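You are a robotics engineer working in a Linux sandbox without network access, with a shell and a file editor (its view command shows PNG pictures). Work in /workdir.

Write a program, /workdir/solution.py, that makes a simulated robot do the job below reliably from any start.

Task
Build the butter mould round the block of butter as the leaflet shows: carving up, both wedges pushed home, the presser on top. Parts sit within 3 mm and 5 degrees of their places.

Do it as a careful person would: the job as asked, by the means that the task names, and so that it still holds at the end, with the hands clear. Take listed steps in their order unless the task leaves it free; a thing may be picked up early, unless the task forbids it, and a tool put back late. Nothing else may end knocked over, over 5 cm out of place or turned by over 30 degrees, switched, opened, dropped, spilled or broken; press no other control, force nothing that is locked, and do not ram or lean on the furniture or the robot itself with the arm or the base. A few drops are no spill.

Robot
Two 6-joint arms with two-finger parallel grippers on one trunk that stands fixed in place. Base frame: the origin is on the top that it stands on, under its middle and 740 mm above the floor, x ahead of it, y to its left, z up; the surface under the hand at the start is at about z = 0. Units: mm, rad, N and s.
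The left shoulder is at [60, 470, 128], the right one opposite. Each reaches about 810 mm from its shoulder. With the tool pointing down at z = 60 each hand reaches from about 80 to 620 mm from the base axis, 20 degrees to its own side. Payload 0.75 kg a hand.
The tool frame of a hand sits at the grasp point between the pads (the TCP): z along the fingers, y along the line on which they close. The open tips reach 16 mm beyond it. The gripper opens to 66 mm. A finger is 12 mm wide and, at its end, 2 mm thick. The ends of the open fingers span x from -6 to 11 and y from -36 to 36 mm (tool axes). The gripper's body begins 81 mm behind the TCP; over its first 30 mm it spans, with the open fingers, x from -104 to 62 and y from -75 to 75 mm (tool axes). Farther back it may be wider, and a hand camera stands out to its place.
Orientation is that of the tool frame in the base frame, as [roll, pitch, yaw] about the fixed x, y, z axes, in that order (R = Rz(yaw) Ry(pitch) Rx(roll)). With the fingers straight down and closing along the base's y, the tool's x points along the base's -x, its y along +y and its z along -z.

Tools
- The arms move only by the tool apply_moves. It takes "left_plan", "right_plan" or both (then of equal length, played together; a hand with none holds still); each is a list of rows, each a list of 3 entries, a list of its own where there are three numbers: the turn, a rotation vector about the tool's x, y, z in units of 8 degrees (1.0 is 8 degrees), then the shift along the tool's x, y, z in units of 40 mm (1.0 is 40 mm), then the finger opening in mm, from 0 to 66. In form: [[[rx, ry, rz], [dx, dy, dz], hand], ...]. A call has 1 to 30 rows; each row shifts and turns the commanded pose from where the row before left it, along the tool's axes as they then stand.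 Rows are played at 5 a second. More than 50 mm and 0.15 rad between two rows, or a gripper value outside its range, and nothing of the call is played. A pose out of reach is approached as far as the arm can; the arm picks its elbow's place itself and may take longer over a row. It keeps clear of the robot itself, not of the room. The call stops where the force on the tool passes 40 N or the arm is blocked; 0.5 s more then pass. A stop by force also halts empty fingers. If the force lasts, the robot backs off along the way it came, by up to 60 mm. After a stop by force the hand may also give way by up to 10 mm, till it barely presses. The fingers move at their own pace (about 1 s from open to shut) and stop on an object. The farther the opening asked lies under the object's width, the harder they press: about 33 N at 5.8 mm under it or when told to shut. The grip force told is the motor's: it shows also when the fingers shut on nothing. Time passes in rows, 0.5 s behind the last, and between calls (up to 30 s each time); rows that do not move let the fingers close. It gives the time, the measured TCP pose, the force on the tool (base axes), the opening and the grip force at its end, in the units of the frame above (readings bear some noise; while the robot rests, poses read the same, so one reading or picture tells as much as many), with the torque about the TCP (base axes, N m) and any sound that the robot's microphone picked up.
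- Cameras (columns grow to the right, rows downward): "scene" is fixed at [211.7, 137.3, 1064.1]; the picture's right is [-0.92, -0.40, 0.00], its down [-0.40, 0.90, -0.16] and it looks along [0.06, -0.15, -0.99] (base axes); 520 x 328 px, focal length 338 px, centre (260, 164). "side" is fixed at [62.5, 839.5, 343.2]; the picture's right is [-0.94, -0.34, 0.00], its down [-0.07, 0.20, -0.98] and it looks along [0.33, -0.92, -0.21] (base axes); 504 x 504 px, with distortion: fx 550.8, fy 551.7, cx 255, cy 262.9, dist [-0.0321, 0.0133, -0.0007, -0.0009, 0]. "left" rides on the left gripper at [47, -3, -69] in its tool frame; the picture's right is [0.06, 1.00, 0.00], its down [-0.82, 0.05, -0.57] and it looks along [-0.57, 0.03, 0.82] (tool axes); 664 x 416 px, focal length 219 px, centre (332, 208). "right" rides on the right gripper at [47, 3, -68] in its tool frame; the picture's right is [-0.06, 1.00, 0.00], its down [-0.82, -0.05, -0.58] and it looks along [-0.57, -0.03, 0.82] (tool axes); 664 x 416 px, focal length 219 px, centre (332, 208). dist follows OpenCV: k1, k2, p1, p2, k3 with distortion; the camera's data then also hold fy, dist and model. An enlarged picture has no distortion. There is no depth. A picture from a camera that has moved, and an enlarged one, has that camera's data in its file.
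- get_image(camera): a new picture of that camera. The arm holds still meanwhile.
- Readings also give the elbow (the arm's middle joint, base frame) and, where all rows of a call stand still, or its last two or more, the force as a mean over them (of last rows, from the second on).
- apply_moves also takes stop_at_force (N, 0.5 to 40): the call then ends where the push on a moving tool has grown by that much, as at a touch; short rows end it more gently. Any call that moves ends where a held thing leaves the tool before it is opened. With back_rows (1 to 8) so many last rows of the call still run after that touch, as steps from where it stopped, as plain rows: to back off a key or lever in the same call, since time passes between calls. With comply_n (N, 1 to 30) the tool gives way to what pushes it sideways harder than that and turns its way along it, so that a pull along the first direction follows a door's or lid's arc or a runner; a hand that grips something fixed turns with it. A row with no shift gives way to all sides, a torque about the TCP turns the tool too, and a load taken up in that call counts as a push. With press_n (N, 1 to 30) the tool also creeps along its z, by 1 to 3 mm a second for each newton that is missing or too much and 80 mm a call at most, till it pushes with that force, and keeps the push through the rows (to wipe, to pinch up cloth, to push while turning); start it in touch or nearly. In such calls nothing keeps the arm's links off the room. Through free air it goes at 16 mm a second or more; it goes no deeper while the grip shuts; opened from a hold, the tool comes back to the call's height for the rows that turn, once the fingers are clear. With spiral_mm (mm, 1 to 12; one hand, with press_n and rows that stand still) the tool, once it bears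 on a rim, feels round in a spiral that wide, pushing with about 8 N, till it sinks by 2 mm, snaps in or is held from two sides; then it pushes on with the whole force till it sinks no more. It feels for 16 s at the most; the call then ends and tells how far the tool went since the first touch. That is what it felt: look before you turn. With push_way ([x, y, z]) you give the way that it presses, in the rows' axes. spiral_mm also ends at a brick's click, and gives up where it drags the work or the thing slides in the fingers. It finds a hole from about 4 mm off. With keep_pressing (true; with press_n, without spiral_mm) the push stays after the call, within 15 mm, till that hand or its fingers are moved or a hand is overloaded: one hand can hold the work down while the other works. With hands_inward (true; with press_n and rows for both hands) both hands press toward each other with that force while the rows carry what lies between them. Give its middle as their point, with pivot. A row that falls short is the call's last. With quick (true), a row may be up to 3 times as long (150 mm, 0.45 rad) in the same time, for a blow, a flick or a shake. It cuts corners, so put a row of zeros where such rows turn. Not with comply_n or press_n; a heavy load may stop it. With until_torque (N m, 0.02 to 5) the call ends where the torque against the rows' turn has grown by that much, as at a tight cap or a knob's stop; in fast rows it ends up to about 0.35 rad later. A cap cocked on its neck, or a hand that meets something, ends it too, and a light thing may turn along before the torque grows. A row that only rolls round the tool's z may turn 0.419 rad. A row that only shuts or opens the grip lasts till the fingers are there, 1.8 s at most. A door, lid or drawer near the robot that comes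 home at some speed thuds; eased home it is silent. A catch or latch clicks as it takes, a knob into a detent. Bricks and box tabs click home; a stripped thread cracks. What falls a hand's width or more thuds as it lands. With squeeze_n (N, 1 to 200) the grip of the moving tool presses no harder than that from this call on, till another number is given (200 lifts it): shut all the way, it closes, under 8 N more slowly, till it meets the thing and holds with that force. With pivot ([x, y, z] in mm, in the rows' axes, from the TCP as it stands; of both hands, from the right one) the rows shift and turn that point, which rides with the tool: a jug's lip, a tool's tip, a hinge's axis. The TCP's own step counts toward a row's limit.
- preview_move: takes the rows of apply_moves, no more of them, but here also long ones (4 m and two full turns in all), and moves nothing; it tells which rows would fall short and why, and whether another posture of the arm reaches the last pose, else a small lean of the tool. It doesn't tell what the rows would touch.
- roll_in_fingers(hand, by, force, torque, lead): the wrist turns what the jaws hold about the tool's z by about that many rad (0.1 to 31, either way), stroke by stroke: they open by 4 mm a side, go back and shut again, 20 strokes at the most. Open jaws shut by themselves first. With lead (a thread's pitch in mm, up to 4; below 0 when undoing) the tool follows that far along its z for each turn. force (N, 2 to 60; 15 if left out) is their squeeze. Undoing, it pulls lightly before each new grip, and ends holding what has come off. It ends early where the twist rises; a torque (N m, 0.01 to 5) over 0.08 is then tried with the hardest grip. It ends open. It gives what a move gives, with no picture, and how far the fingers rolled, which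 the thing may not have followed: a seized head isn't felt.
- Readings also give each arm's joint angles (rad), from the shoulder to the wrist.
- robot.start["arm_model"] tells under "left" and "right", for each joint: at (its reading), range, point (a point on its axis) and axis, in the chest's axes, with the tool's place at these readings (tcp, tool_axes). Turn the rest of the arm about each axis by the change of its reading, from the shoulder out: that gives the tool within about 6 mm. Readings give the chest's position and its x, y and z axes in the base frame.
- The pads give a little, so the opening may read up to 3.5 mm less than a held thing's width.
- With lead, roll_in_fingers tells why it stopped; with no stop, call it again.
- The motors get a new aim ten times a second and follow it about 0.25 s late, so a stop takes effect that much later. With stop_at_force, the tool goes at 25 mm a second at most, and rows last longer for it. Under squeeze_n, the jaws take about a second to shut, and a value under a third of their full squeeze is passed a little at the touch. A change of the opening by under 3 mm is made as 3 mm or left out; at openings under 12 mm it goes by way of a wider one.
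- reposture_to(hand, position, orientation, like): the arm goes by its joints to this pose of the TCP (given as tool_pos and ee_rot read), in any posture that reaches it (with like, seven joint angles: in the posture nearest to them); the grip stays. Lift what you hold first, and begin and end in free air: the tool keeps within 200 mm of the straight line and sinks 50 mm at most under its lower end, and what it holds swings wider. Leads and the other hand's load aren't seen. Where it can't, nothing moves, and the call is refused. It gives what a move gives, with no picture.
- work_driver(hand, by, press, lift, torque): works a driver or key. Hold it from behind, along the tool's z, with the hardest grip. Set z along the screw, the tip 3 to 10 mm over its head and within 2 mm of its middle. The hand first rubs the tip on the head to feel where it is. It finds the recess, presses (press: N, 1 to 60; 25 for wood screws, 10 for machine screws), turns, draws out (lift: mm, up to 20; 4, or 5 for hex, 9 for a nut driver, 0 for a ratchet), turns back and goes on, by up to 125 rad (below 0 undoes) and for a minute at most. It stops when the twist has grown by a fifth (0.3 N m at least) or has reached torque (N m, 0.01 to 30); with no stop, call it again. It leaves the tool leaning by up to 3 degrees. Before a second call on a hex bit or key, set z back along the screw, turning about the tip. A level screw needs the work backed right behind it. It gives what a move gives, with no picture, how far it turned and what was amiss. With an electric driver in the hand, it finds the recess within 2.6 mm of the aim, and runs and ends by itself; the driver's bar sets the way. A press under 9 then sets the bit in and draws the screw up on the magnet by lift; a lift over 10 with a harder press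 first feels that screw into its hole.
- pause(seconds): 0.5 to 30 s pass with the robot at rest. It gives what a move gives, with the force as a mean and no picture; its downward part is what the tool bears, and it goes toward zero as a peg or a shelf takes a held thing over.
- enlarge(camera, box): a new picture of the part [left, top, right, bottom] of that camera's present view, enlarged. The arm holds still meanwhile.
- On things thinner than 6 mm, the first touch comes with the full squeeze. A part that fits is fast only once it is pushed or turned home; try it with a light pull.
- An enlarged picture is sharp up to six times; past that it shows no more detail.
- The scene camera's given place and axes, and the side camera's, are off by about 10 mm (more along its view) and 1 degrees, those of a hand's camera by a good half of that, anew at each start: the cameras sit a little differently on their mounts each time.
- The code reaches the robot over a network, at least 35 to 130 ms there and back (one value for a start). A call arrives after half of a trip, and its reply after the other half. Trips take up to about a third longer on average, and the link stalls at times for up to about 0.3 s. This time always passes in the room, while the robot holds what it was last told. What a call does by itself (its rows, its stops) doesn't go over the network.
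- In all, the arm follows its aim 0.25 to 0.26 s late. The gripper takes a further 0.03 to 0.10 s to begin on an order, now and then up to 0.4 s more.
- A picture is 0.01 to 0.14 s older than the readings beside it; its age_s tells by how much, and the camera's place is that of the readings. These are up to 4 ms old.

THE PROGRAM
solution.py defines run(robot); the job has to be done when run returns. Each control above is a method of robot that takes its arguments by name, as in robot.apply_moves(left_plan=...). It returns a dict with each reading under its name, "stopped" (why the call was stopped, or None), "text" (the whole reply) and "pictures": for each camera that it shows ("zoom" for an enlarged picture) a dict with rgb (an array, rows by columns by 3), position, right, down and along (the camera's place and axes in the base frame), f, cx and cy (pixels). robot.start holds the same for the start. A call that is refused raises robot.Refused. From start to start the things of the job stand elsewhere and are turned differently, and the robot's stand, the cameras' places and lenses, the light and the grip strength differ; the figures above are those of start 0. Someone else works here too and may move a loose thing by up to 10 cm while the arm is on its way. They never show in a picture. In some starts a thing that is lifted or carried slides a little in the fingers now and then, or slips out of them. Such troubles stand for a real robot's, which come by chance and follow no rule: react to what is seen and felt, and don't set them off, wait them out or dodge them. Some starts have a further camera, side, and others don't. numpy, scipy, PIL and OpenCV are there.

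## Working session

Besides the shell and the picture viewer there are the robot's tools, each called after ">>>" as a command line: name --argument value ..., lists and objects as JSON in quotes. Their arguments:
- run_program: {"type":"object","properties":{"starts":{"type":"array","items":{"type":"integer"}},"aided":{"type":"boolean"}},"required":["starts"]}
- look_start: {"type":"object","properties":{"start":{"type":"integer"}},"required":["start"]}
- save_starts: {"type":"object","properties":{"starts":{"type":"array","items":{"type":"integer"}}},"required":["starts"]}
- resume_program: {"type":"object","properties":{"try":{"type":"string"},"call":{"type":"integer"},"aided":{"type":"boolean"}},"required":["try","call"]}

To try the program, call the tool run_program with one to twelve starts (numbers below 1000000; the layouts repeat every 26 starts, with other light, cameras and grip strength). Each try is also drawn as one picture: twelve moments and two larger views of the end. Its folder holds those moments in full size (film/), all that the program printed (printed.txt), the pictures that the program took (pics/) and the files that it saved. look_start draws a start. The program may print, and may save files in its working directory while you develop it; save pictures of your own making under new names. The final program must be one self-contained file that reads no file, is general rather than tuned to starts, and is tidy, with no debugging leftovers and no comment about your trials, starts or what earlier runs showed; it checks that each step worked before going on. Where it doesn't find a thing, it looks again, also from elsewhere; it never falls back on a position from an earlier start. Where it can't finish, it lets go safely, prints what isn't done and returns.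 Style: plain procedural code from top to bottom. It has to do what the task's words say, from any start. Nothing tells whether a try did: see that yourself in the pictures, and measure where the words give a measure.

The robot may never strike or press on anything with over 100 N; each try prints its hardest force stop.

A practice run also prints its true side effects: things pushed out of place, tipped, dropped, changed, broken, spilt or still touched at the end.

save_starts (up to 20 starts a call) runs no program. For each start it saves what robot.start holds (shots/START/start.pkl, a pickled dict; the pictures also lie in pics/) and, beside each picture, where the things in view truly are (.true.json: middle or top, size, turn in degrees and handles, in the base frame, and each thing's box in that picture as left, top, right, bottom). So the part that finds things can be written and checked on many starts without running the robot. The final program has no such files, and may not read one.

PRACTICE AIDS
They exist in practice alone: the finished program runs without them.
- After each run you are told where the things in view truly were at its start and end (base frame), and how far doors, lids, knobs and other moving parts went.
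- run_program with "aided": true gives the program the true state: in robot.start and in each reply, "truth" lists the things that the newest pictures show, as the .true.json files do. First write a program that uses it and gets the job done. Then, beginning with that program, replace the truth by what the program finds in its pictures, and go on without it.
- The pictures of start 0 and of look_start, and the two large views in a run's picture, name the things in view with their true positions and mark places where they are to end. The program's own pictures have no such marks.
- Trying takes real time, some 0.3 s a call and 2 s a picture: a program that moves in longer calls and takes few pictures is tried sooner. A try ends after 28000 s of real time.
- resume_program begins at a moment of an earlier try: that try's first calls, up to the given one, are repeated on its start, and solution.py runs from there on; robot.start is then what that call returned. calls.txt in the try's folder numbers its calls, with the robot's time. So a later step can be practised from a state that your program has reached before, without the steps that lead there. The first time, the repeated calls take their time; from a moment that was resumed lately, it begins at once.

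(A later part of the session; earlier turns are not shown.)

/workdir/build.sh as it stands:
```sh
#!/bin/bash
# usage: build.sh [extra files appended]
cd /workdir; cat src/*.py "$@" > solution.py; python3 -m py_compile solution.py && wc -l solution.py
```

```bash
cd /workdir; cat src/50_look.py src/70_plan.py
```

```text
# ---------------------------------------------------------------- looking

# Leeways: the likely size of shifts along x, y, z and of turns about them.
GRIP_LEEWAY = (2, 0.5, 2, 0.025, 0.04, 0.015)
SWINGING = (2, 1, 2, 0.1, 0.1, 0.06)
LOOSE = (2, 2, 2, 0.03, 0.02, 0.03)
# The play of a part in its rack or in the mould.
PLAY = {
    'plate': (0.4, 0.4, 0.1, 0.002, 0.002, 0.008), 'butter': (2, 2, 1, 0.01, 0.01, 0.03),
    'side board': (0.3, 0.3, 0.1, 0.02, 0.001, 0.002), 'end board': (0.4, 0.4, 0.1, 0.01, 0.01, 0.01),
    'wedge': (0.7, 1.5, 1, 0.04, 0.02, 0.03), 'tie bar': (0.7, 0.7, 0.2, 0.01, 0.003, 0.01),
    'presser': (1, 1, 1, 0.01, 0.01, 0.01),
}
# The whole view of each hand's camera.
WHOLE = {}


def leeway(name, mm):
    """How far a thing on the table may be from where it is thought to be. The butter may rest on its slab's rim."""
    if name in FALLEN:
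        return np.array([1, 1, 1, 0.015, 0.015, 0.015]) * max(mm, 2)
    return (mm, mm, 3, 0.07, 0.04, mm / 80) if name == 'butter' else (mm, mm, 0.05, 0.001, 0.001, mm / 80)


def camera_pose(picture):
    u, _, v = np.linalg.svd(np.transpose([picture['right'], picture['down'], picture['along']]))
    return frame(u @ v, picture['position'])


def view_of(camera, picture):
    return dict(camera=camera + ' camera', rgb=np.asarray(picture['rgb'], np.float32), f=picture['f'],
                centre=np.array([picture['cx'], picture['cy']]))


def zoom_box(whole, points, margin):
    """The part of a camera's whole view that holds these points, with a margin in mm round them."""
    size = np.array(whole['rgb'].shape[1::-1])
    pixels, depth = project(whole, points)
    border = margin * whole['f'] / np.maximum(depth, 30)[:, None] + 3
    low, high = np.clip((pixels - border).min(0), 0, size), np.clip((pixels + border).max(0), 0, size)
    half = size * np.clip(max((high - low) / size), 1 / 6, 1) / 2
    middle = np.clip((low + high) / 2, half, size - half)
    return np.r_[middle - half, middle + half].round().astype(int).tolist()


def take(camera, points=None, margin=0):
    """A new picture, enlarged round the points if there are any."""
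    robot = LINK['robot']
    if points is None:
        return view_of(camera, robot.get_image(camera=camera)['pictures'][camera])
    box = zoom_box(WHOLE[camera], points, margin)
    return view_of(camera, robot.enlarge(camera=camera, box=box)['pictures']['zoom'])


def lookouts(hand, target, boxes):
    """Postures from which a hand's camera sees a point, at most two from each side."""
    for bearing in np.radians(range(0, 360, 20)):
        for rise in np.radians((30, 48)):
            for distance, lean in itertools.product((250, 310, 380), np.radians((20, 5, 40))):
                facing = shift(*target) @ rot_z(bearing)
                eye = carry(facing, distance * np.array([np.cos(rise), 0, np.sin(rise)]))
                tool = frame((facing @ rot_y(lean) @ rot_x(np.pi))[:3, :3], eye)
                q = reach(hand, tool @ shift(*-NODES[hand + ' camera']['pose'][:3, 3]))
                if q is not None and q[2] > 0.6 and clearance(hand, [q], hand_points(66), boxes)[0] > 35:
                    yield q
                    break


def wake(robot):
    """Read the start, and find out from the fingers how each hand's camera sits."""
    LINK['robot'] = robot
    note(robot.start)
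    WHOLE.update({hand: view_of(hand, robot.start['pictures'][hand]) for hand in HANDS})
    put('scene camera', None, camera_pose(robot.start['pictures']['scene']))
    for hand in HANDS:
        arm, camera = ARM[hand], hand + ' camera'
        arm['aim'] = arm['q']
        put(camera, hand, inv(world(hand)) @ camera_pose(robot.start['pictures'][hand]))
        tips = carry(world(hand), np.array([[0, y, z] for y in (-45, 45) for z in (16, -20)]))
        sights = [(take(hand, tips, 15), [hand + ' finger 1', hand + ' finger 2'])]
        motion = best_motion(sights, world(hand), steps_grid(x=(14, 1.4), y=(14, 1.4), z=(14, 2)), 1.1)
        move_node(camera, inv(motion) @ world(camera))
        fit(sights, {camera: (5, 5, 5, 0.006, 0.006, 0.006)}, (8, 5, 3, 2, 1.5, 1), {camera: NODES[camera]['home']})


def lock_on(hand, view, names, doubt):
    """Shift the hand's supposed pose so that the things roughly match its picture. Returns by how much."""
    middle, eye = corners_of(names).mean(0), world(hand + ' camera')
    way = (middle - eye[:3, 3]) / norm(middle - eye[:3, 3])
    side = np.cross(eye[:3, 1], way)
    pivot = frame(np.c_[side / norm(side), np.cross(way, side) / norm(side), way], middle)
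    for extent in (doubt, doubt / 4):
        turn = min(extent / 300, 0.1)
        steps = steps_grid(x=(extent, extent / 7), y=(extent, extent / 7), z=(extent / 2, extent / 2),
                           rz=(turn, turn / 3))
        move_node(hand, inv(best_motion([(view, names)], pivot, steps, extent / 10 + 0.3)) @ world(hand))
    return norm((carry(world(hand + ' camera') @ inv(eye), middle) - middle) @ pivot[:3, :2])


def find_slip(sights, hand, extents):
    """Shift the supposed place of a hand's load between its fingers so that it matches the pictures."""
    grip, sights = hand + ' grip', [(view, [ARM[hand]['load']]) for view, _ in sights]
    for extent in extents:
        steps = steps_grid(x=(extent, extent / 7), z=(extent, extent / 7), ry=(extent / 45, extent / 450))
        move_node(grip, best_motion(sights, world(grip), steps, extent / 10) @ world(grip))
    steps = steps_grid(x=(2, 1), y=(2, 1), z=(2, 1), rx=(0.21, 0.03))
    move_node(grip, best_motion(sights, world(grip), steps, 0.6) @ world(grip))


def hold_at(hand, part, pose):
    put(hand + ' grip', hand, PAD)
    attach(part, hand + ' grip', pose)


def by_pin(hand):
    return ARM[hand]['load'] and ARM[hand]['grasp']['width'] < 8


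def see_hang(hand):
    """Find out how far a hand's load has swung down between the jaws, or rolled round the pin that they hold."""
    part = ARM[hand]['load']
    sights, pad, start, height = [(take(hand), [part])], world(hand) @ PAD, world(part), middle_of(part)[2]
    pin, best = frame(start[:3, :3], pad[:3, 3]), (0.5, start)
    for swing, roll in itertools.product(range(-60, 61, 12), range(-100, 101, 20) if by_pin(hand) else [0]):
        rolled = pin @ rot_z(np.radians(roll)) @ inv(pin) @ start
        hold_at(hand, part, pad @ rot_y(np.radians(swing)) @ inv(pad) @ rolled)
        if middle_of(part)[2] < height + 10:
            share = fit(sights, {hand + ' grip': SWINGING}, (12, 8, 4, 2, 1.5))[part] - abs(swing) / 1000
            best = max(best, (share, world(part)), key=lambda pair: pair[0])
    hold_at(hand, part, best[1])


def shake(sights, name, node, scatter):
    """Fit one thing again from several starting poses, in case it has settled on the wrong edges."""
    sights, start, fits = [(dict(view), [name]) for view, _ in sights], NODES[node]['pose'], []
    middle = shift(*carry(inv(world(node)), corners_of([name]).mean(0)))
    for size in (0, *[1] * 9):
        NODES[node]['pose'] = start @ middle @ from_steps(size * RANDOM.normal(0, scatter)) @ inv(middle)
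        share = fit(sights, {node: scatter}, (4, 2.5, 1.5), {node: start})[name]
        fits.append((share - 0.03 * size, NODES[node]['pose']))
    NODES[node]['pose'] = max(fits, key=lambda pair: pair[0])[1]


def base_of(name):
    """The thing on the table, or the hand, that carries this one."""
    while NODES[name]['parent'] is not None:
        name = NODES[name]['parent']
    return name


def look(hands, name, doubt, also=None):
    """Fit the hands, a thing and what carries it to new pictures from these hands' cameras.

    doubt is how far off, in mm, the hands may be; also names a further thing to fit.
    Returns whether the pictures show it all as expected.
    """
    base, holder = base_of(name), base_of('butter')
    NODES['butter']['solids'] = butter(ARM[holder]['gap'] if holder in HANDS else 53)
    names = list(dict.fromkeys(things(base) + (things(also) if also else [])))
    free, expected = {hand: hand_doubt(hand)[1] for hand in hands}, {}
    standing = [each for each in names if NODES[each]['parent'] is None]
    for each in names:
        if base_of(each) in HANDS:
            free[NODES[each]['parent']] = SWINGING if by_pin(base_of(each)) else GRIP_LEEWAY
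        elif each == name and base == 'bed':
            free[each] = LOOSE
        elif each not in standing:
            free[each], expected[each] = PLAY[kind(each)], NODES[each]['home']
    points, landmarks = corners_of(names), things(also) if also and base in HANDS else list(names)
    if base in HANDS and base not in hands:
        names += [base + ' finger 1', base + ' finger 2']
    sights = [(take(hand, points, doubt + 8), names) for hand in hands]
    before = {node: NODES[node]['pose'] for node in [*free, *standing]}
    best = (0, before)
    for attempt, extent in enumerate((12.5, 25, 40) if doubt > 5 else (5, 10, 16, 36)):
        set_poses(before)
        room = 1
        if attempt or doubt > 5:
            jumps = [lock_on(hand, view, landmarks, extent) for hand, (view, _) in zip(hands, sights)]
            room = max(3, min(jumps) - 4)
        if attempt and base in HANDS:
            find_slip(sights, base, (45, 12, 3) if attempt > 1 else (12, 3))
        free |= {each: leeway(each, room) for each in standing}
        share = fit(sights, free, expected=before | expected)
        if (name in FALLEN or name not in standing) and share[name] < 0.72 and share['all'] > 0.7:
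            node = name if name in free else NODES[name]['parent']
            shake(sights, name, node, free[node])
            share = fit(sights, free, (1.5, 1), before | expected)
        score = min(share[name] + 0.1, *[view['share'] for view, _ in sights])
        if score > best[0]:
            best = (score, {node: NODES[node]['pose'] for node in before})
        if score > 0.75:
            break
    set_poses(best[1] if best[0] > 0.5 else before)
    for hand in hands:
        learn(hand, standing and base not in FALLEN and doubt > 5 and best[0] > 0.75)
    return best[0] > 0.5


# ---------------------------------------------------------------- how the parts go together

# For each kind of part, in the leaflet's order:
#   seats    its places on the bed
#   hover    the height over the seat at which it is clear of the whole mould
#   entry    heights over the seat at which it is lined up on its way down
#   slack    how well it has to be lined up
#   press    how far below its seat the hand aims
#   grips    (places along it, heights, turns of the jaws, width between them)
#   squeeze  the grip force
PARTS = {
    'plate': dict(seats=[shift(z=18)], hover=58, entry=(11,), slack=1.2, press=3, squeeze=200,
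                  grips=[((0, 15, 30, 42), (8,), (0,), 58)]),
    'butter': dict(seats=[shift(z=33)], hover=45, entry=(5,), slack=1.4, press=0.5, squeeze=5.5,
                   grips=[((0, 6, 12), (33, 24), (0,), 53)]),
    'side board': dict(seats=[turn @ shift(y=36, z=12) for turn in (np.eye(4), HALF_TURN)], hover=105, entry=(70, 10),
                       slack=1.6, press=3, squeeze=200, grips=[((0, 22, 44), (72, 76), (0,), 12)]),
    'end board': dict(seats=[shift(x=x, z=18) @ rot_z(np.pi / 2) for x in (-65, 65)], hover=110, entry=(83,),
                      slack=1.5, press=3, squeeze=200, grips=[((0, 11, 22), (68, 72), (0,), 10)]),
    'wedge': dict(seats=[turn @ shift(y=45, z=18.3) @ rot_x(-0.058) for turn in (np.eye(4), HALF_TURN)], hover=100,
                  entry=(83, 49), slack=1.8, press=3, squeeze=200,
                  grips=[((0,), (87, 58), (0,), 13), ((0,), (87, 50), (90,), 24)]),
    'tie bar': dict(seats=[shift(x=x, z=97) @ rot_z(np.pi / 2) for x in (-80.3, 80.3)], hover=42, entry=(23,),
                    slack=1.2, press=3, squeeze=200, grips=[((0, 12, 24, 38), (8,), (0,), 16)]),
    'presser': dict(seats=[shift(z=77)], hover=55, entry=(23,), slack=0.8, press=0, squeeze=200,
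                    grips=[((0,), (47,), (0, 45, 90, 135), 32)]),
}
# The parts that are known to sit right, each with its seat.
SEATED = {}
# The grasps that have been tried: (hand, part, the tool's pose in the part's axes).
TRIED = []


def free_seats(sort):
    return [seat for seat in PARTS[sort]['seats'] if all(apart(seat, taken)[0] > 1 for taken in SEATED.values())]


def ways_round(part, seat):
    """A side board has its grooves inward; every other part fits both ways round."""
    return [seat] if kind(part) == 'side board' else [seat, seat @ HALF_TURN]


def staleness(hand, part, pose):
    """A cost for being like a grasp that has led to nothing before."""
    return sum(1.5 * np.exp(-(apart(tried, pose)[1] / 0.3) ** 2) for *who, tried in TRIED if who == [hand, part])


def grasps(hand, part):
    """The ways to hold a part, with the tool's pose in the part's axes, the most natural first."""
    found, soft = [], part == 'butter'
    for places, heights, turns, width in PARTS[kind(part)]['grips']:
        places = sorted({sign * place for place in places for sign in (-1, 1)})
        for place, height, turn, flip, lean, cant in itertools.product(
                places, heights, turns, (0, 180), range(-50, 51, 10), range(-12, 13, 6) if soft else [0]):
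            pose = shift(x=place, z=height) @ rot_z(np.radians(turn + flip)) @ rot_y(np.radians(lean))
            pose = pose @ rot_x(np.pi + np.radians(cant)) @ inv(PAD)
            cost = (lean / 35) ** 2 + (place / (10 if soft else 45)) ** 2
            cost += abs(heights[0] - height) / 20 + abs(cant) / 8
            found.append(dict(pose=pose, width=width, cost=cost + staleness(hand, part, pose), rough=False))
    return sorted(found, key=lambda grasp: grasp['cost'])


def rough_grasps(hand, part):
    """Ways to take a fallen part by whatever of it can be reached, to hand it over or to set it down anew."""
    pose, middle, found = world(part), middle_of(part), []
    for box, axis, flip in itertools.product(BOXES[kind(part)], range(3), (1, -1)):
        low, size = np.array(box[::2]), np.ptp(np.reshape(box, (3, 2)), axis=1)
        closing = flip * pose[:3, axis]
        if size[axis] > 58 or abs(closing[2]) > 0.95:
            continue
        level = np.cross((0, 0, 1), closing) / norm(closing[:2])
        down = frame(np.c_[level, closing, np.cross(level, closing)])
        places = [[extent / 2] if k == axis or extent < 26 else np.linspace(10, extent - 10, int(extent / 55) * 2 + 3)
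                  for k, extent in enumerate(size)]
        for spot, lean in itertools.product(carry(pose, low + list(itertools.product(*places))), range(-75, 76, 15)):
            tool = inv(pose) @ shift(*spot) @ down @ rot_y(np.radians(lean)) @ inv(PAD)
            lever = norm((spot - middle)[:2]) / (10 if part == 'butter' else 60)
            cost = 1 + (lean / 35) ** 2 + (closing[2] / 0.6) ** 2 + lever ** 2
            found.append(dict(pose=tool, width=size[axis], cost=cost + staleness(hand, part, tool), rough=True))
    return found


def cheapest(plans):
    return min(filter(None, plans), key=lambda plan: plan['cost'], default=None)


def opening_for(grasp, room):
    return min(66, grasp['width'] + 2 * room)


def strain(hand, tools, opening, boxes):
    """How awkward these tool poses are for the arm: near its limits or near things. Infinite if impossible."""
    path = [reach(hand, tool) for tool in tools]
    if any(q is None for q in path) or np.ptp(path, axis=0).max() > 1.2:
        return np.inf
    stretch = min(q[2] for q in path)
    limit = min(np.minimum(JOINT_HIGH - q, q - JOINT_LOW).min() for q in path)
    if stretch < 0.5 or limit < 0.07:
        return np.inf
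    room = min(clearance(hand, path, jaw_points(opening), boxes, False).min() + 2,
               clearance(hand, path, BODY_POINTS, boxes).min() - 8)
    if room < 2:
        return np.inf
    shortfalls = np.array([(12 - room) / 8, (4 - room) / 0.7, (0.95 - stretch) / 0.28, (0.2 - limit) / 0.15])
    return np.sum(np.maximum(shortfalls, 0) ** 2)


def backed(tool, distance):
    return tool @ shift(z=-distance)


def in_hand(hand):
    return inv(world(hand)) @ world(ARM[hand]['load'])


def lift_for(part):
    """How far a part has to go straight up to be clear of the things round it."""
    heights = np.arange(25, 150, 5)
    lifted = thing_points(part, world(part)) + np.outer(heights, (0, 0, 1))[:, None]
    room = distance_to(thing_boxes(name for name in things() if name != part), lifted)
    return heights[np.argmax(room > min(17, room.max() - 1))]


def takings(hand, part):
    """The grasps with which this hand can take a part, or the one with which it has it, the cheapest first.

    room is how far each jaw stays from the part on the way in. A roughly held part is lifted till it can swing down.
    """
    if base_of(part) in HANDS:
        return [dict(ARM[hand]['grasp'], pose=inv(in_hand(hand)), cost=0)] if base_of(part) == hand else []
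    boxes, clear, found = surroundings(hand, (), False), lift_for(part), []
    for grasp in grasps(hand, part) + (rough_grasps(hand, part) if part in FALLEN else []):
        for room, share, extra in ((11, 1, 0), (5, 1, 2), (5, 0.5, 5))[:2 + grasp['rough']]:
            tool, opening, lift = world(part) @ grasp['pose'], opening_for(grasp, room), clear
            if grasp['rough']:
                lift = max(lift, share * norm(corners_of([part]) - tool[:3, 3], axis=1).max() + 30)
            sunk = max(1.5 - carry(tool, jaw_points(opening))[:, 2].min(), 0)
            tool = shift(z=sunk) @ tool
            tools = [tool, backed(tool, 25), backed(tool, 55), shift(z=lift) @ tool]
            cost = strain(hand, tools, opening, boxes) if sunk < 3 else np.inf
            if cost < np.inf:
                cost += grasp['cost'] + extra
                found.append(dict(grasp, pose=inv(world(part)) @ tool, cost=cost, room=room, lift=lift))
                break
    return sorted(found, key=lambda grasp: grasp['cost'])


def seatings(hand, part, seat, choices, limit):
    """The ways for this hand to bring a part to a seat, as plans, the cheapest first."""
    boxes, found = surroundings(hand, [part], False), []
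    hover = PARTS[kind(part)]['hover']
    for grasp in (grasp for grasp in choices if not grasp['rough']):
        if len(found) >= limit and grasp['cost'] > found[limit - 1]['cost']:
            break
        for way in ways_round(part, seat):
            tool = world('bed') @ way @ grasp['pose']
            tools = [tool, backed(tool, 30), shift(z=hover / 2) @ tool, shift(z=hover) @ tool]
            cost = grasp['cost'] + strain(hand, tools, opening_for(grasp, 4), boxes)
            if cost < np.inf:
                found.append(dict(cost=cost, part=part, hand=hand, grasp=grasp, seat=way))
        found.sort(key=lambda plan: plan['cost'])
    return found[:limit]


def hands_apart(giving, taking):
    """The room between two hands that hold the same part."""
    boxes = hand_boxes(giving['pose'], giving['width'])
    tools = [backed(taking['pose'], distance) for distance in (0, 20, 45)]
    jaws = distance_to(boxes, np.array([carry(tool, jaw_points(taking['width'])) for tool in tools]))
    bodies = distance_to(boxes, np.array([carry(tool, BODY_POINTS) for tool in tools]))
    return min(jaws.min(), bodies.min() - 15)


def underside(giver, giving, taking):
    """The direction in a part that points down while it changes hands. On its pin it can tilt only a little."""
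    if not giving['rough']:
        return np.array([0, 0, -1.0])
    down = giving['pose'][:3, 2] + taking['pose'][:3, 2] + 1e-6
    down /= norm(down)
    if by_pin(giver):
        now = -world(ARM[giver]['load'])[2, :3]
        down = now + (down - now) * min(1, 0.35 / norm(down - now))
    return down / norm(down)


def plan_meeting(giver, part, giving, taking):
    """The best pose in the air for a part to change hands, or None."""
    taker, best = OTHER[giver], (2, None)
    tilt = Rotation.align_vectors([(0, 0, -1)], [underside(giver, giving, taking)])[0].as_matrix()
    boxes = surroundings(giver, [part], False)
    for x, y, z, turn in itertools.product((200, 300), (0, -90, 90), (110, 170, 230), np.radians(range(0, 360, 30))):
        pose = shift(x, y, z) @ rot_z(turn) @ frame(tilt)
        tool = pose @ giving['pose']
        cost = z / 400 + strain(giver, [tool, backed(tool, 45)], 40, boxes)
        if cost < best[0] and distance_to(boxes, thing_points(part, pose)[None])[0] > 40:
            others = boxes + arm_boxes(giver, reach(giver, tool))
            cost += strain(taker, [pose @ backed(taking['pose'], distance) for distance in (0, 55)], 66, others)
            if cost < best[0]:
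                best = (cost, pose)
    return best[1]


def handover_cost(giver, giving, ending):
    """The cost of both grasps, and more where a hand would have to lie nearly level."""
    down = underside(giver, giving, ending['grasp'])
    steepness = min(grasp['pose'][:3, 2] @ down for grasp in (giving, ending['grasp']))
    return 2 + giving['cost'] + ending['cost'] + (max(0.64 - steepness, 0) / 0.15) ** 2


def plan_handover(giver, part, choices, endings):
    """The best way for one hand to take a part and for the other one to get one of these holds of it, or None."""
    choices = [grasp for grasp in choices if part != 'butter' or not grasp['rough']]
    pairs = sorted(itertools.product(choices[:300], endings[:300]), key=lambda pair: handover_cost(giver, *pair))
    roomy = (pair for pair in pairs[:15000] if hands_apart(pair[0], pair[1]['grasp']) > 5)
    for giving, ending in itertools.islice(roomy, 30):
        meeting = plan_meeting(giver, part, giving, ending['grasp'])
        if meeting is not None:
            return dict(ending, cost=handover_cost(giver, giving, ending), giving=giving, meeting=meeting)
    return None


def plan_regrasp(giver, part, seats, choices):
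    """A handover that ends at no seat yet: if it can be, with a hold that lets the giver take the part back for one."""
    taker = OTHER[giver]
    holds = [dict(cost=grasp['cost'], part=part, hand=taker, grasp=grasp, seat=None) for grasp in grasps(taker, part)]
    finals = [plan['grasp'] for seat in seats for plan in seatings(giver, part, seat, grasps(giver, part), 20)]
    useful = [hold for hold in holds if any(hands_apart(hold['grasp'], final) > 10 for final in finals)]
    return plan_handover(giver, part, choices, useful) or plan_handover(giver, part, choices, holds)


def plan_carry(parts, seats):
    """The best way to bring one of these parts to the hardest of these seats, with one hand or with both."""
    choices = [(hand, part, takings(hand, part)) for hand in HANDS for part in parts]
    choices, best = [choice for choice in choices if choice[2]], []
    for seat in seats:
        plans = [plan for hand, part, found in choices for plan in seatings(hand, part, seat, found, 1)]
        if not plans or min(plan['cost'] for plan in plans) > 3.5:
            for hand, part, found in choices:
                endings = seatings(OTHER[hand], part, seat, grasps(OTHER[hand], part), 160)
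                plans.append(plan_handover(hand, part, found, endings))
        best.append(cheapest(plans))
    if any(best):
        return max(filter(None, best), key=lambda plan: plan['cost'])
    return cheapest(plan_regrasp(hand, part, seats, found) for hand, part, found in choices)


def blind_view(hand, points):
    """What an enlarged picture of these points would be like, without taking it."""
    view = WHOLE[hand]
    box = zoom_box(view, points, 8)
    scale = view['rgb'].shape[1] / (box[2] - box[0])
    return dict(view, f=view['f'] * scale, centre=(view['centre'] - box[:2]) * scale)


def plan_lookout(hand, part, seat, in_hand):
    """The posture from which the other hand best sees the part go into its seat, or None."""
    helper, entry = OTHER[hand], PARTS[kind(part)]['entry']
    kept = {name: dict(node) for name, node in NODES.items()}
    boxes = surroundings(helper, [part], False)
    for height in (PARTS[kind(part)]['hover'] + 10, 0, entry[-1]):
        tool = shift(z=height) @ world('bed') @ seat @ inv(in_hand)
        boxes += hand_boxes(tool, 40) + [(tool @ in_hand, BOXES[kind(part)][0])]
        if reach(hand, tool) is not None:
            boxes += arm_boxes(hand, reach(hand, tool))
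    move_node(hand, tool)
    attach(part, None, tool @ in_hand)
    names = [name for name in things('bed') if name != part] + [part]
    points = corners_of(names)

    def knowledge(each):
        view = blind_view(each, points)
        marks = edge_marks(view, names, 12)
        slopes = sensitivity(view, marks, [part, hand, helper])
        return slopes.T * np.where(norm(marks['change'], axis=1) > 0.2, 1, 0.2) @ slopes

    known = knowledge(hand) + np.diag(np.tile((2 * HAND_LEEWAY) ** -2, 3))
    best = (np.inf, None)
    for q in lookouts(helper, (tool @ in_hand)[:3, 3] * (0.5, 0.5, 1) + world('bed')[:3, 3] / 2, boxes):
        move_node(helper, true_pose(helper, q))
        doubt = np.diag(inv(known + knowledge(helper)))[:6] @ np.array([1, 1, 1, 50, 50, 50]) ** 2
        if doubt < best[0]:
            best = (doubt, q)
    NODES.update(kept)
    return best[1]
```

```bash
cd /workdir; cat src/60_survey.py
```

```text
# ---------------------------------------------------------------- finding the things on the table

CELL = 4
SPOTS = np.stack(np.meshgrid(np.arange(-40, 860, CELL), np.arange(-780, 780, CELL), [TABLE_TOP],
                             indexing='ij'), -1)[:, :, 0]
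# How far the tints of a stuff may stray in light and shade.
STRAY = np.array([0.33, 0.085, 0.035])
PARKED = np.array([-0.1, -0.6, 1.8, 0, 2.0, 0])
OVERVIEWS = [np.array([swing, *bends, 0, 2.05, 0]) for swing, *bends in (
    (0.7, -0.25, 1.35), (0.3, -0.6, 1.8), (0.3, 0.15, 0.95),
    (1.1, -0.25, 1.35), (-0.4, -0.25, 1.35), (0.8, 0.15, 0.95))]
STOCK = {
    'leaflet': {}, 'bed': {},
    'long rack': {'side board 1': shift(y=-26, z=8), 'side board 2': shift(y=26, z=8)},
    'short rack': {'end board 1': shift(y=-26, z=8), 'end board 2': shift(y=26, z=8)},
    'wedge rack': {'wedge 1': shift(x=-31, z=8), 'wedge 2': shift(x=31, z=8)},
    'butter': {}, 'plate': {}, 'presser': {}, 'tie bar 1': {}, 'tie bar 2': {},
}


def panorama(camera, count):
    """A camera's whole view, made of count x count enlarged pictures."""
    whole = take(camera)
    size = np.array(whole['rgb'].shape[1::-1])
    view = dict(whole, f=whole['f'] * count, centre=whole['centre'] * count,
                rgb=cv2.resize(whole['rgb'], None, fx=count, fy=count))
    for corner in np.array(list(itertools.product(range(count), repeat=2))):
        box = np.r_[np.floor(size * corner / count), np.ceil(size * (corner + 1) / count)].astype(int).tolist()
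        tile = view_of(camera, LINK['robot'].enlarge(camera=camera, box=box)['pictures']['zoom'])
        scale = view['f'] / tile['f']
        warp = np.c_[scale * np.eye(2), view['centre'] - 0.5 - scale * (tile['centre'] - 0.5)]
        cv2.warpAffine(tile['rgb'], warp, view['rgb'].shape[1::-1], view['rgb'], borderMode=cv2.BORDER_TRANSPARENT)
    return view


def tints_at(view, points):
    pixels = (project(view, points)[0] - 0.5).astype(np.float32)
    return np.log(cv2.remap(cv2.GaussianBlur(view['rgb'], (0, 0), 1), pixels, None, cv2.INTER_LINEAR) + 6) @ TINTS.T


def stuff_map(view):
    """For each spot and each stuff: from -1 (not that) to 1 (that), 0 where nothing can be told."""
    pixels, depth = project(view, SPOTS)
    seen, tints = inside(view, pixels) & (depth > 50), tints_at(view, SPOTS)
    table = np.median(tints[seen & (tints[..., 1] < np.percentile(tints[seen, 1], 30))], 0)
    usual = (LOG_COLOUR - LOG_COLOUR[0]) @ TINTS.T + table
    likeness = dict(zip(STUFFS, np.exp(-0.25 * np.sum(((tints - usual[:, None, None]) / STRAY) ** 2, -1))))
    bare = cv2.erode((seen & (likeness['table'] > 0.5)).astype(np.uint8), np.ones((7, 7)))
    if bare.any():
        seen &= cv2.dilate(cv2.fillConvexPoly(bare, cv2.convexHull(cv2.findNonZero(bare)), 1), np.ones((9, 9))) > 0
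    likeness['walnut'] = likeness['hole'] = likeness['walnut'] + likeness['hole']
    likeness['table'] += likeness['white'] / 2
    likeness['pin'] = 0 * bare
    share = np.stack([likeness[stuff] for stuff in STUFFS], -1)
    share /= np.maximum(share.max(-1, keepdims=True), 0.1)
    return (2 * share - 1) * (seen * (1 - share[..., STUFFS.index('black')]))[..., None]


def footprint(view, name):
    """The spots that a thing covers as this camera sees it, with their stuffs, and the spots just round them."""
    names, eye = things(name), world(view['camera'])[:3, 3]
    corners = corners_of(names)
    shadow = eye + (corners - eye) * np.minimum(eye[2] / np.maximum(eye[2] - corners[:, 2:], 1), 4)
    cells = (shadow - SPOTS[0, 0])[:, :2] / CELL
    low, high = (cells.min(0) - 4).astype(int), (cells.max(0) + 5).astype(int)
    cells = np.mgrid[low[0]:high[0], low[1]:high[1]].reshape(2, -1).T
    stuff = cast(view, project(view, SPOTS[0, 0] + CELL * np.c_[cells, 0 * cells[:, 0]])[0], names)[2]
    away = cv2.distanceTransform((stuff == 0).reshape(high - low).astype(np.uint8), cv2.DIST_L2, 3).ravel()
    return cells[stuff > 0], stuff[stuff > 0], cells[(away > 1.2) & (away < 3.5)]


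def map_values(odds, cells, stuff):
    return odds[np.clip(cells[..., 0], 0, odds.shape[0] - 1), np.clip(cells[..., 1], 0, odds.shape[1] - 1), stuff]


def slide(view, odds, name, pose, extent):
    """Shift a thing from this pose to where its colours match best. Returns the match and the new pose."""
    move_node(name, pose)
    cells, stuff, round_it = footprint(view, name)
    if not len(cells):
        return -1, pose
    step = 1 + len(cells) // 300
    shifts = np.mgrid[-extent:extent + 1, -extent:extent + 1].reshape(2, -1, 1).transpose(1, 2, 0)
    match = (map_values(odds, cells[::step] + shifts, stuff[::step]).mean(1)
             + map_values(odds, round_it[::1 + len(round_it) // 200] + shifts, 0).mean(1)) / 2
    return match.max(), shift(*CELL * shifts[match.argmax(), 0]) @ pose


def likely_poses(view, odds, name, former):
    """The poses on the table at which a thing's colours match, best first, each with its match."""
    solids, box = [solid for each in things(name) for solid in NODES[each]['solids']], BOXES[kind(name)][0]
    size = np.sqrt((box[1] - box[0]) * (box[3] - box[2])) / CELL
    heat = odds[..., list({STUFFS.index(solid['stuff']) for solid in solids})].max(-1)
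    heat = cv2.GaussianBlur(np.maximum(heat, 0), (0, 0), size / 3)
    peaks = np.argwhere((heat == cv2.dilate(heat, np.ones((int(size), int(size))))) & (heat > 0.2))
    eye, height = world(view['camera'])[:3, 3], max(box[5] for box in BOXES[kind(name)]) / 2
    turns = heading(former) + np.radians(range(-30, 31, 15) if name == 'leaflet' else range(-90, 90, 15))
    found = []
    for peak in sorted(peaks.tolist(), key=lambda cell: -heat[tuple(cell)])[:7]:
        spot = SPOTS[tuple(peak)] + (eye - SPOTS[tuple(peak)]) * height / eye[2]
        poses, extent = [shift(*spot[:2]) @ rot_z(turn) for turn in turns], int(size / 2) + 2
        for turn in (0.13, 0.06, 0.03, 0.015, 0):
            match, pose = max((slide(view, odds, name, pose, extent) for pose in poses), key=lambda pair: pair[0])
            poses, extent = [pose @ rot_z(sign * turn) for sign in (-1, 0, 1)], 4
        found.append((match, pose))
    return sorted(found, key=lambda pair: -pair[0])


def is_carved(view, name):
    """Whether both ends of a plate's top are patterned, beyond what a peg's hole would make."""
    spots = np.stack(np.meshgrid(np.arange(22, 46), np.arange(-16, 17), [15]), -1)[:, :, 0]
    ends = [tints_at(view, carry(world(name), spots * (sign, 1, 1)))[..., 0] for sign in (-1, 1)]
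    return all(np.percentile(abs(end - np.median(end)), 70) > 0.1 for end in ends)


def see_carving(views):
    """Turn the plate's model over if the pictures show the carving on its other face."""
    top, votes = world('plate'), 0
    under = top @ shift(z=15) @ rot_x(np.pi)
    for view in views:
        eye = carry(inv(top), world(view['camera'])[:3, 3])
        move_node('plate', top if eye[2] > 0 else under)
        votes += eye[2] / norm(eye) * view['marks']['good'].sum() ** 2 * (1 if is_carved(view, 'plate') else -1)
    move_node('plate', top if votes > 0 else under)


def see_grooves(view, board):
    """Turn a side board's model round if the notches of its grooves show on its other face."""
    spots = np.array([[[x + step, y, 85] for x in (-65, 65) for step in (-2, 0, 2)] for y in (-3.5, 3.5)])
    notched, plain = tints_at(view, carry(world(board), spots))[..., 0].mean(1)
    if notched > plain:
        NODES[board].update({key: NODES[board][key] @ HALF_TURN for key in ('pose', 'home')})


def is_there(view, name):
    """Whether a picture shows a thing at or very near the place where it is thought to be."""
    former = world(name)
    share = fit([(view, things(name))], {name: leeway(name, 4)})['all']
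    move_node(name, former)
    return share > 0.6


def search(view, wanted):
    """Look for these things in a picture of the table. Returns the ones that it does not show well."""
    odds = stuff_map(view)
    former = {name: world(name) for name in wanted}
    for name in wanted:
        move_node(name, NOWHERE)
    missing = []
    for name in wanted:
        unexplained = cast(view, project(view, SPOTS.reshape(-1, 3))[0])[2].reshape(SPOTS.shape[:2]) == 0
        best = (0.7 if name == 'leaflet' else 1.15, NOWHERE)
        for match, pose in likely_poses(view, odds * unexplained[..., None], name, former[name])[:3]:
            move_node(name, pose)
            if match + 0.9 < best[0] or name in ('plate', 'presser') and is_carved(view, name) != (name == 'plate'):
                continue
            share = fit([(view, things(name))], {name: leeway(name, 6)}, (8, 6, 4, 2.5, 1.5))['all']
            if match + share > best[0]:
                best = (match + share, world(name))
        move_node(name, best[1])
        if best[1] is NOWHERE:
            missing.append(name)
        for board in things(name):
            if kind(board) == 'side board' and name == 'long rack' and name not in missing:
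                see_grooves(view, board)
    for name in missing:
        move_node(name, former[name])
    return missing


def facets(name):
    """Points over the boxes of a thing, each with its face's normal times the area that it stands for."""
    rows, spacing = [], np.ptp(thing_points(name, np.eye(4)), axis=0).max() / 9
    for box, axis, side in itertools.product(BOXES[kind(name)], range(3), (0, 1)):
        low, size = np.array(box[::2]), np.ptp(np.reshape(box, (3, 2)), axis=1)
        shares = [[side] if k == axis else (np.arange(count) + 0.5) / count
                  for k, count in enumerate(np.ceil(size / spacing).astype(int))]
        points = low + size * np.stack(np.meshgrid(*shares), -1).reshape(-1, 3)
        area = np.eye(3)[axis] * (2 * side - 1) * size.prod() / size[axis] / len(points)
        rows.append(np.c_[points, np.tile(area, (len(points), 1))])
    return np.hsplit(np.concatenate(rows), 2)


def evidence(view, part):
    """For each spot: how much better a part's colour suits it than what is known there, and how high that is."""
    odds, eye = stuff_map(view), world(view['camera'])[:3, 3]
    pixels = project(view, SPOTS.reshape(-1, 3))[0]
    depth, _, stuff = cast(view, pixels, things())
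    stuff = stuff.reshape(*odds.shape[:2], 1)
    gain = odds[..., STUFFS.index(NODES[part]['solids'][0]['stuff'])] - np.take_along_axis(odds, stuff, -1)[..., 0]
    gain[stuff[..., 0] == STUFFS.index('paper')] = 0
    if part == 'plate':
        gain = cv2.morphologyEx(gain, cv2.MORPH_CLOSE, np.ones((7, 7)))
    return eye, np.dstack([gain, (eye[2] + depth * rays(view, pixels)[:, 2]).reshape(gain.shape)]).astype(np.float32)


def colour_match(part, maps, turns, places):
    """How well a part, with its middle at each of these places, accounts for colours that the known things do not."""
    points, areas = facets(part)
    axes = turns.as_matrix().reshape(-1, 3, 3).transpose(0, 2, 1)
    spots, faces, total = (points - own_middle(part)) @ axes + places[:, None], areas @ axes, 0
    for eye, known in maps:
        shadow = eye + (spots - eye) * eye[2] / np.maximum(eye[2] - spots[..., 2:], 50)
        cells = ((shadow - SPOTS[0, 0])[..., 1::-1] / CELL).astype(np.float32)
        gain, height = cv2.split(cv2.remap(known, cells, None, cv2.INTER_LINEAR))
        way = (eye - places) / norm(eye - places, axis=1, keepdims=True)
        total += np.sum(gain * (spots[..., 2] > height - 4) * np.maximum(faces @ way[..., None], 0)[..., 0], 1)
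    return total / norm(areas, axis=1).sum() / len(maps)


def fallen_poses(part, maps):
    """The few poses, any way up, in which a part's colour matches best: random ones, bettered in small steps."""
    corners = carry(inv(world(part)), corners_of([part])) - own_middle(part)

    def rate(turns, places):
        lowest = (corners @ turns.as_matrix().transpose(0, 2, 1))[..., 2].min(1) + places[:, 2]
        places[:, 2] -= np.minimum(lowest, 0)
        return colour_match(part, maps, turns, places) - 0.0006 * places[:, 2]

    heat = sum(np.maximum(cv2.blur(known[..., 0], (5, 5)), 0) for _, known in maps).ravel() ** 3 + 1e-9
    heat = heat * np.exp(-(norm(SPOTS - LOST[part][:3, 3], axis=2).ravel() / 300) ** 2)
    count = 6000
    places = SPOTS.reshape(-1, 3)[RANDOM.choice(len(heat), count, p=heat / heat.sum())]
    places = places + RANDOM.normal(0, 15, (count, 3))
    turns = Rotation.from_euler('xyz', np.c_[RANDOM.integers(4, size=(count, 2)) * np.pi / 2,
                                             RANDOM.uniform(0, 2 * np.pi, count)])
    best = np.argsort(-rate(turns, places))[:150]
    for size in np.geomspace(1, 0.08, 24):
        turns, places = turns[np.repeat(best, 16)], places[np.repeat(best, 16)]
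        steps = RANDOM.normal(0, size, (len(places), 6)) * (RANDOM.random((len(places), 6)) < 0.5)
        steps[::16] = 0
        turns, places = Rotation.from_rotvec(0.45 * steps[:, 3:]) * turns, places + 18 * steps[:, :3]
        rating = rate(turns, places)
        best = rating.reshape(-1, 16).argmax(1) + np.arange(0, len(places), 16)
    poses, outlines = [], []
    for k in best[np.argsort(-rating[best])]:
        outline = turns[k].apply(corners[:8]) + places[k]
        if all(norm(outline[:, None] - other, axis=2).min(1).max() > 12 for other in outlines):
            poses.append(frame(turns[k].as_matrix(), places[k]) @ shift(*-own_middle(part)))
            outlines.append(outline)
    return poses[:6]


def turned_over(part, pose):
    """A pose and the others in which the part takes up about the same room."""
    middle, size = shift(*own_middle(part)), np.ptp(np.reshape(BOXES[kind(part)][0], (3, 2)), axis=1)
    return [pose @ middle @ frame(turn) @ inv(middle) for turn in Rotation.create_group('O').as_matrix()
            if abs(abs(turn @ size) - size).max() < 11]


def locate(part, views):
    """Look for a part that may lie any way up, and put it at the likeliest pose. Returns how well that fits."""
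    FALLEN.add(part)
    guesses = [world(part), NODES[part]['origin']] + [world('bed') @ seat for seat in free_seats(kind(part))]
    move_node(part, NOWHERE)
    sights, maps = [(view, [part]) for view in views], [evidence(view, part) for view in views]

    def try_pose(pose, spreads):
        move_node(part, pose)
        share = fit(sights, {part: leeway(part, 8)}, spreads)[part]
        share += 0.02 * world(part)[2, 2] - 0.03 * max(-3 - corners_of([part])[:, 2].min(), 0)
        turn = Rotation.from_matrix(world(part)[None, :3, :3])
        share += 2 * min(colour_match(part, maps, turn, middle_of(part)[None])[0], 0)
        return dict(share=share, found=sum(view['marks']['good'].sum() for view in views), pose=world(part))

    best = max((try_pose(pose, (8, 6, 4, 2.5, 1.5)) for pose in fallen_poses(part, maps) + guesses),
               key=lambda each: each['share'])
    best = max((try_pose(pose, (4, 2.5, 1.5)) for pose in turned_over(part, best['pose'])),
               key=lambda each: each['share'] + 0.08 * np.log(each['found'] + 1))
    move_node(part, best['pose'])
    move_node(part, shift(z=max(-corners_of([part])[:, 2].min(), 0)) @ world(part))
    if part == 'plate':
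        see_carving(views)
    return best['share']


def in_sight():
    """The things whose places are known."""
    return [name for name in things() if world(name)[2, 3] > -500 and name not in LOST]


def get_bearings(hand, view):
    """Fit a hand's pose to a wide picture of the table. Returns whether that worked."""
    former = world(hand)
    for doubt in (70, 15):
        lock_on(hand, view, in_sight(), doubt)
    if fit([(view, in_sight())], {hand: (20, 20, 20, 0.1, 0.1, 0.1)}, (12, 8, 6, 4, 2.5))['all'] > 0.4:
        return True
    move_node(hand, former)
    return False


def close_views(part):
    """Pictures of a part from nearby, from sides as different as the free hands can get to."""
    target, ways, views = middle_of(part), [np.array([0, 0, 1])], []
    boxes = thing_boxes(in_sight())

    def way_to(hand, q):
        way = true_pose(hand, q)[:3, 3] - target
        return way / norm(way)

    def worth(option):
        way = way_to(*option)
        hidden = distance_to(boxes, target + np.outer(range(30, 250, 10), way)[None])[0] < 0
        return norm(way - ways, axis=1).min() - hidden + RANDOM.normal(0, 0.05)

    for _ in range(3):
        options = [(hand, q) for hand in HANDS if not ARM[hand]['load']
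                   for q in lookouts(hand, target, surroundings(hand))]
        if options:
            hand, q = max(options, key=worth)
            ways.append(way_to(hand, q))
            travel(hand, q)
            view = panorama(hand, 2)
            if get_bearings(hand, view):
                views.append(dict(view, camera=f'viewpoint {len(views)}'))
                put(views[-1]['camera'], None, world(view['camera']))
            park(hand)
    return views


def align_cameras(scene, views):
    """Make the scene camera and the hands agree on where the things are."""
    free = {name: leeway(name, 30) for name in in_sight() if NODES[name]['parent'] is None}
    free |= {hand: hand_doubt(hand)[1] for hand in views} | {'scene camera': (10, 10, 20, 0.017, 0.017, 0.017)}
    expected = {hand: world(hand) for hand in views} | {'scene camera': NODES['scene camera']['home']}
    seen = {hand: view for hand, view in views.items() if get_bearings(hand, view)}
    fit([(view, in_sight()) for view in (scene, *seen.values())], free, (6, 4, 2.5, 1.5), expected)
    for hand in views:
        learn(hand, hand in seen)


def park(hand):
    if abs(ARM[hand]['q'] - PARKED).max() > 0.1:
        travel(hand, PARKED)


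def survey(needed, first=False):
    """Bring the picture of the table up to date, looking from more places till the needed things are found."""
    for hand in HANDS:
        park(hand)
    scene = panorama('scene', 3)
    loose = [name for name in things() if NODES[name]['parent'] is None and name not in LOST]
    wanted = [name for name in loose if first or not is_there(scene, name)]
    for part in FALLEN.intersection(wanted):
        lose(part)
    wanted = search(scene, [name for name in wanted if name not in LOST])
    for number, posture in enumerate(OVERVIEWS):
        if not first and not LOST and not set(wanted) & set(needed):
            break
        views = {}
        for hand in HANDS:
            if not ARM[hand]['load']:
                set_fingers(hand, 66)
                travel(hand, posture)
                views[hand] = panorama(hand, 2)
        align_cameras(scene, views)
        for view in views.values():
            wanted = search(view, wanted)
        for part in [name for name in wanted if name in needed and kind(name) in PARTS and number > 2]:
            wanted.remove(part)
            lose(part)
        guessed = [part for part in LOST if locate(part, [scene, *views.values()]) > 0.4]
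        for part in list(LOST):
            if part in guessed and locate(part, [scene, *close_views(part)]) > 0.55:
                del LOST[part]
            else:
                move_node(part, NOWHERE)
        first = False
    missing = [kind(name) for name in needed if name not in in_sight() and base_of(name) not in HANDS]
    if missing:
        raise Trouble('cannot find the ' + ', the '.join(missing))
```

```bash
cd /workdir; ./build.sh; cp solution.py bak/solution_final_a.py; grep -n -i -E "truth|pickle|open\(|imwrite|start [0-9]|trial|debug" solution.py; awk 'length>120' solution.py | wc -l
```

```text
2120 solution.py
0
```

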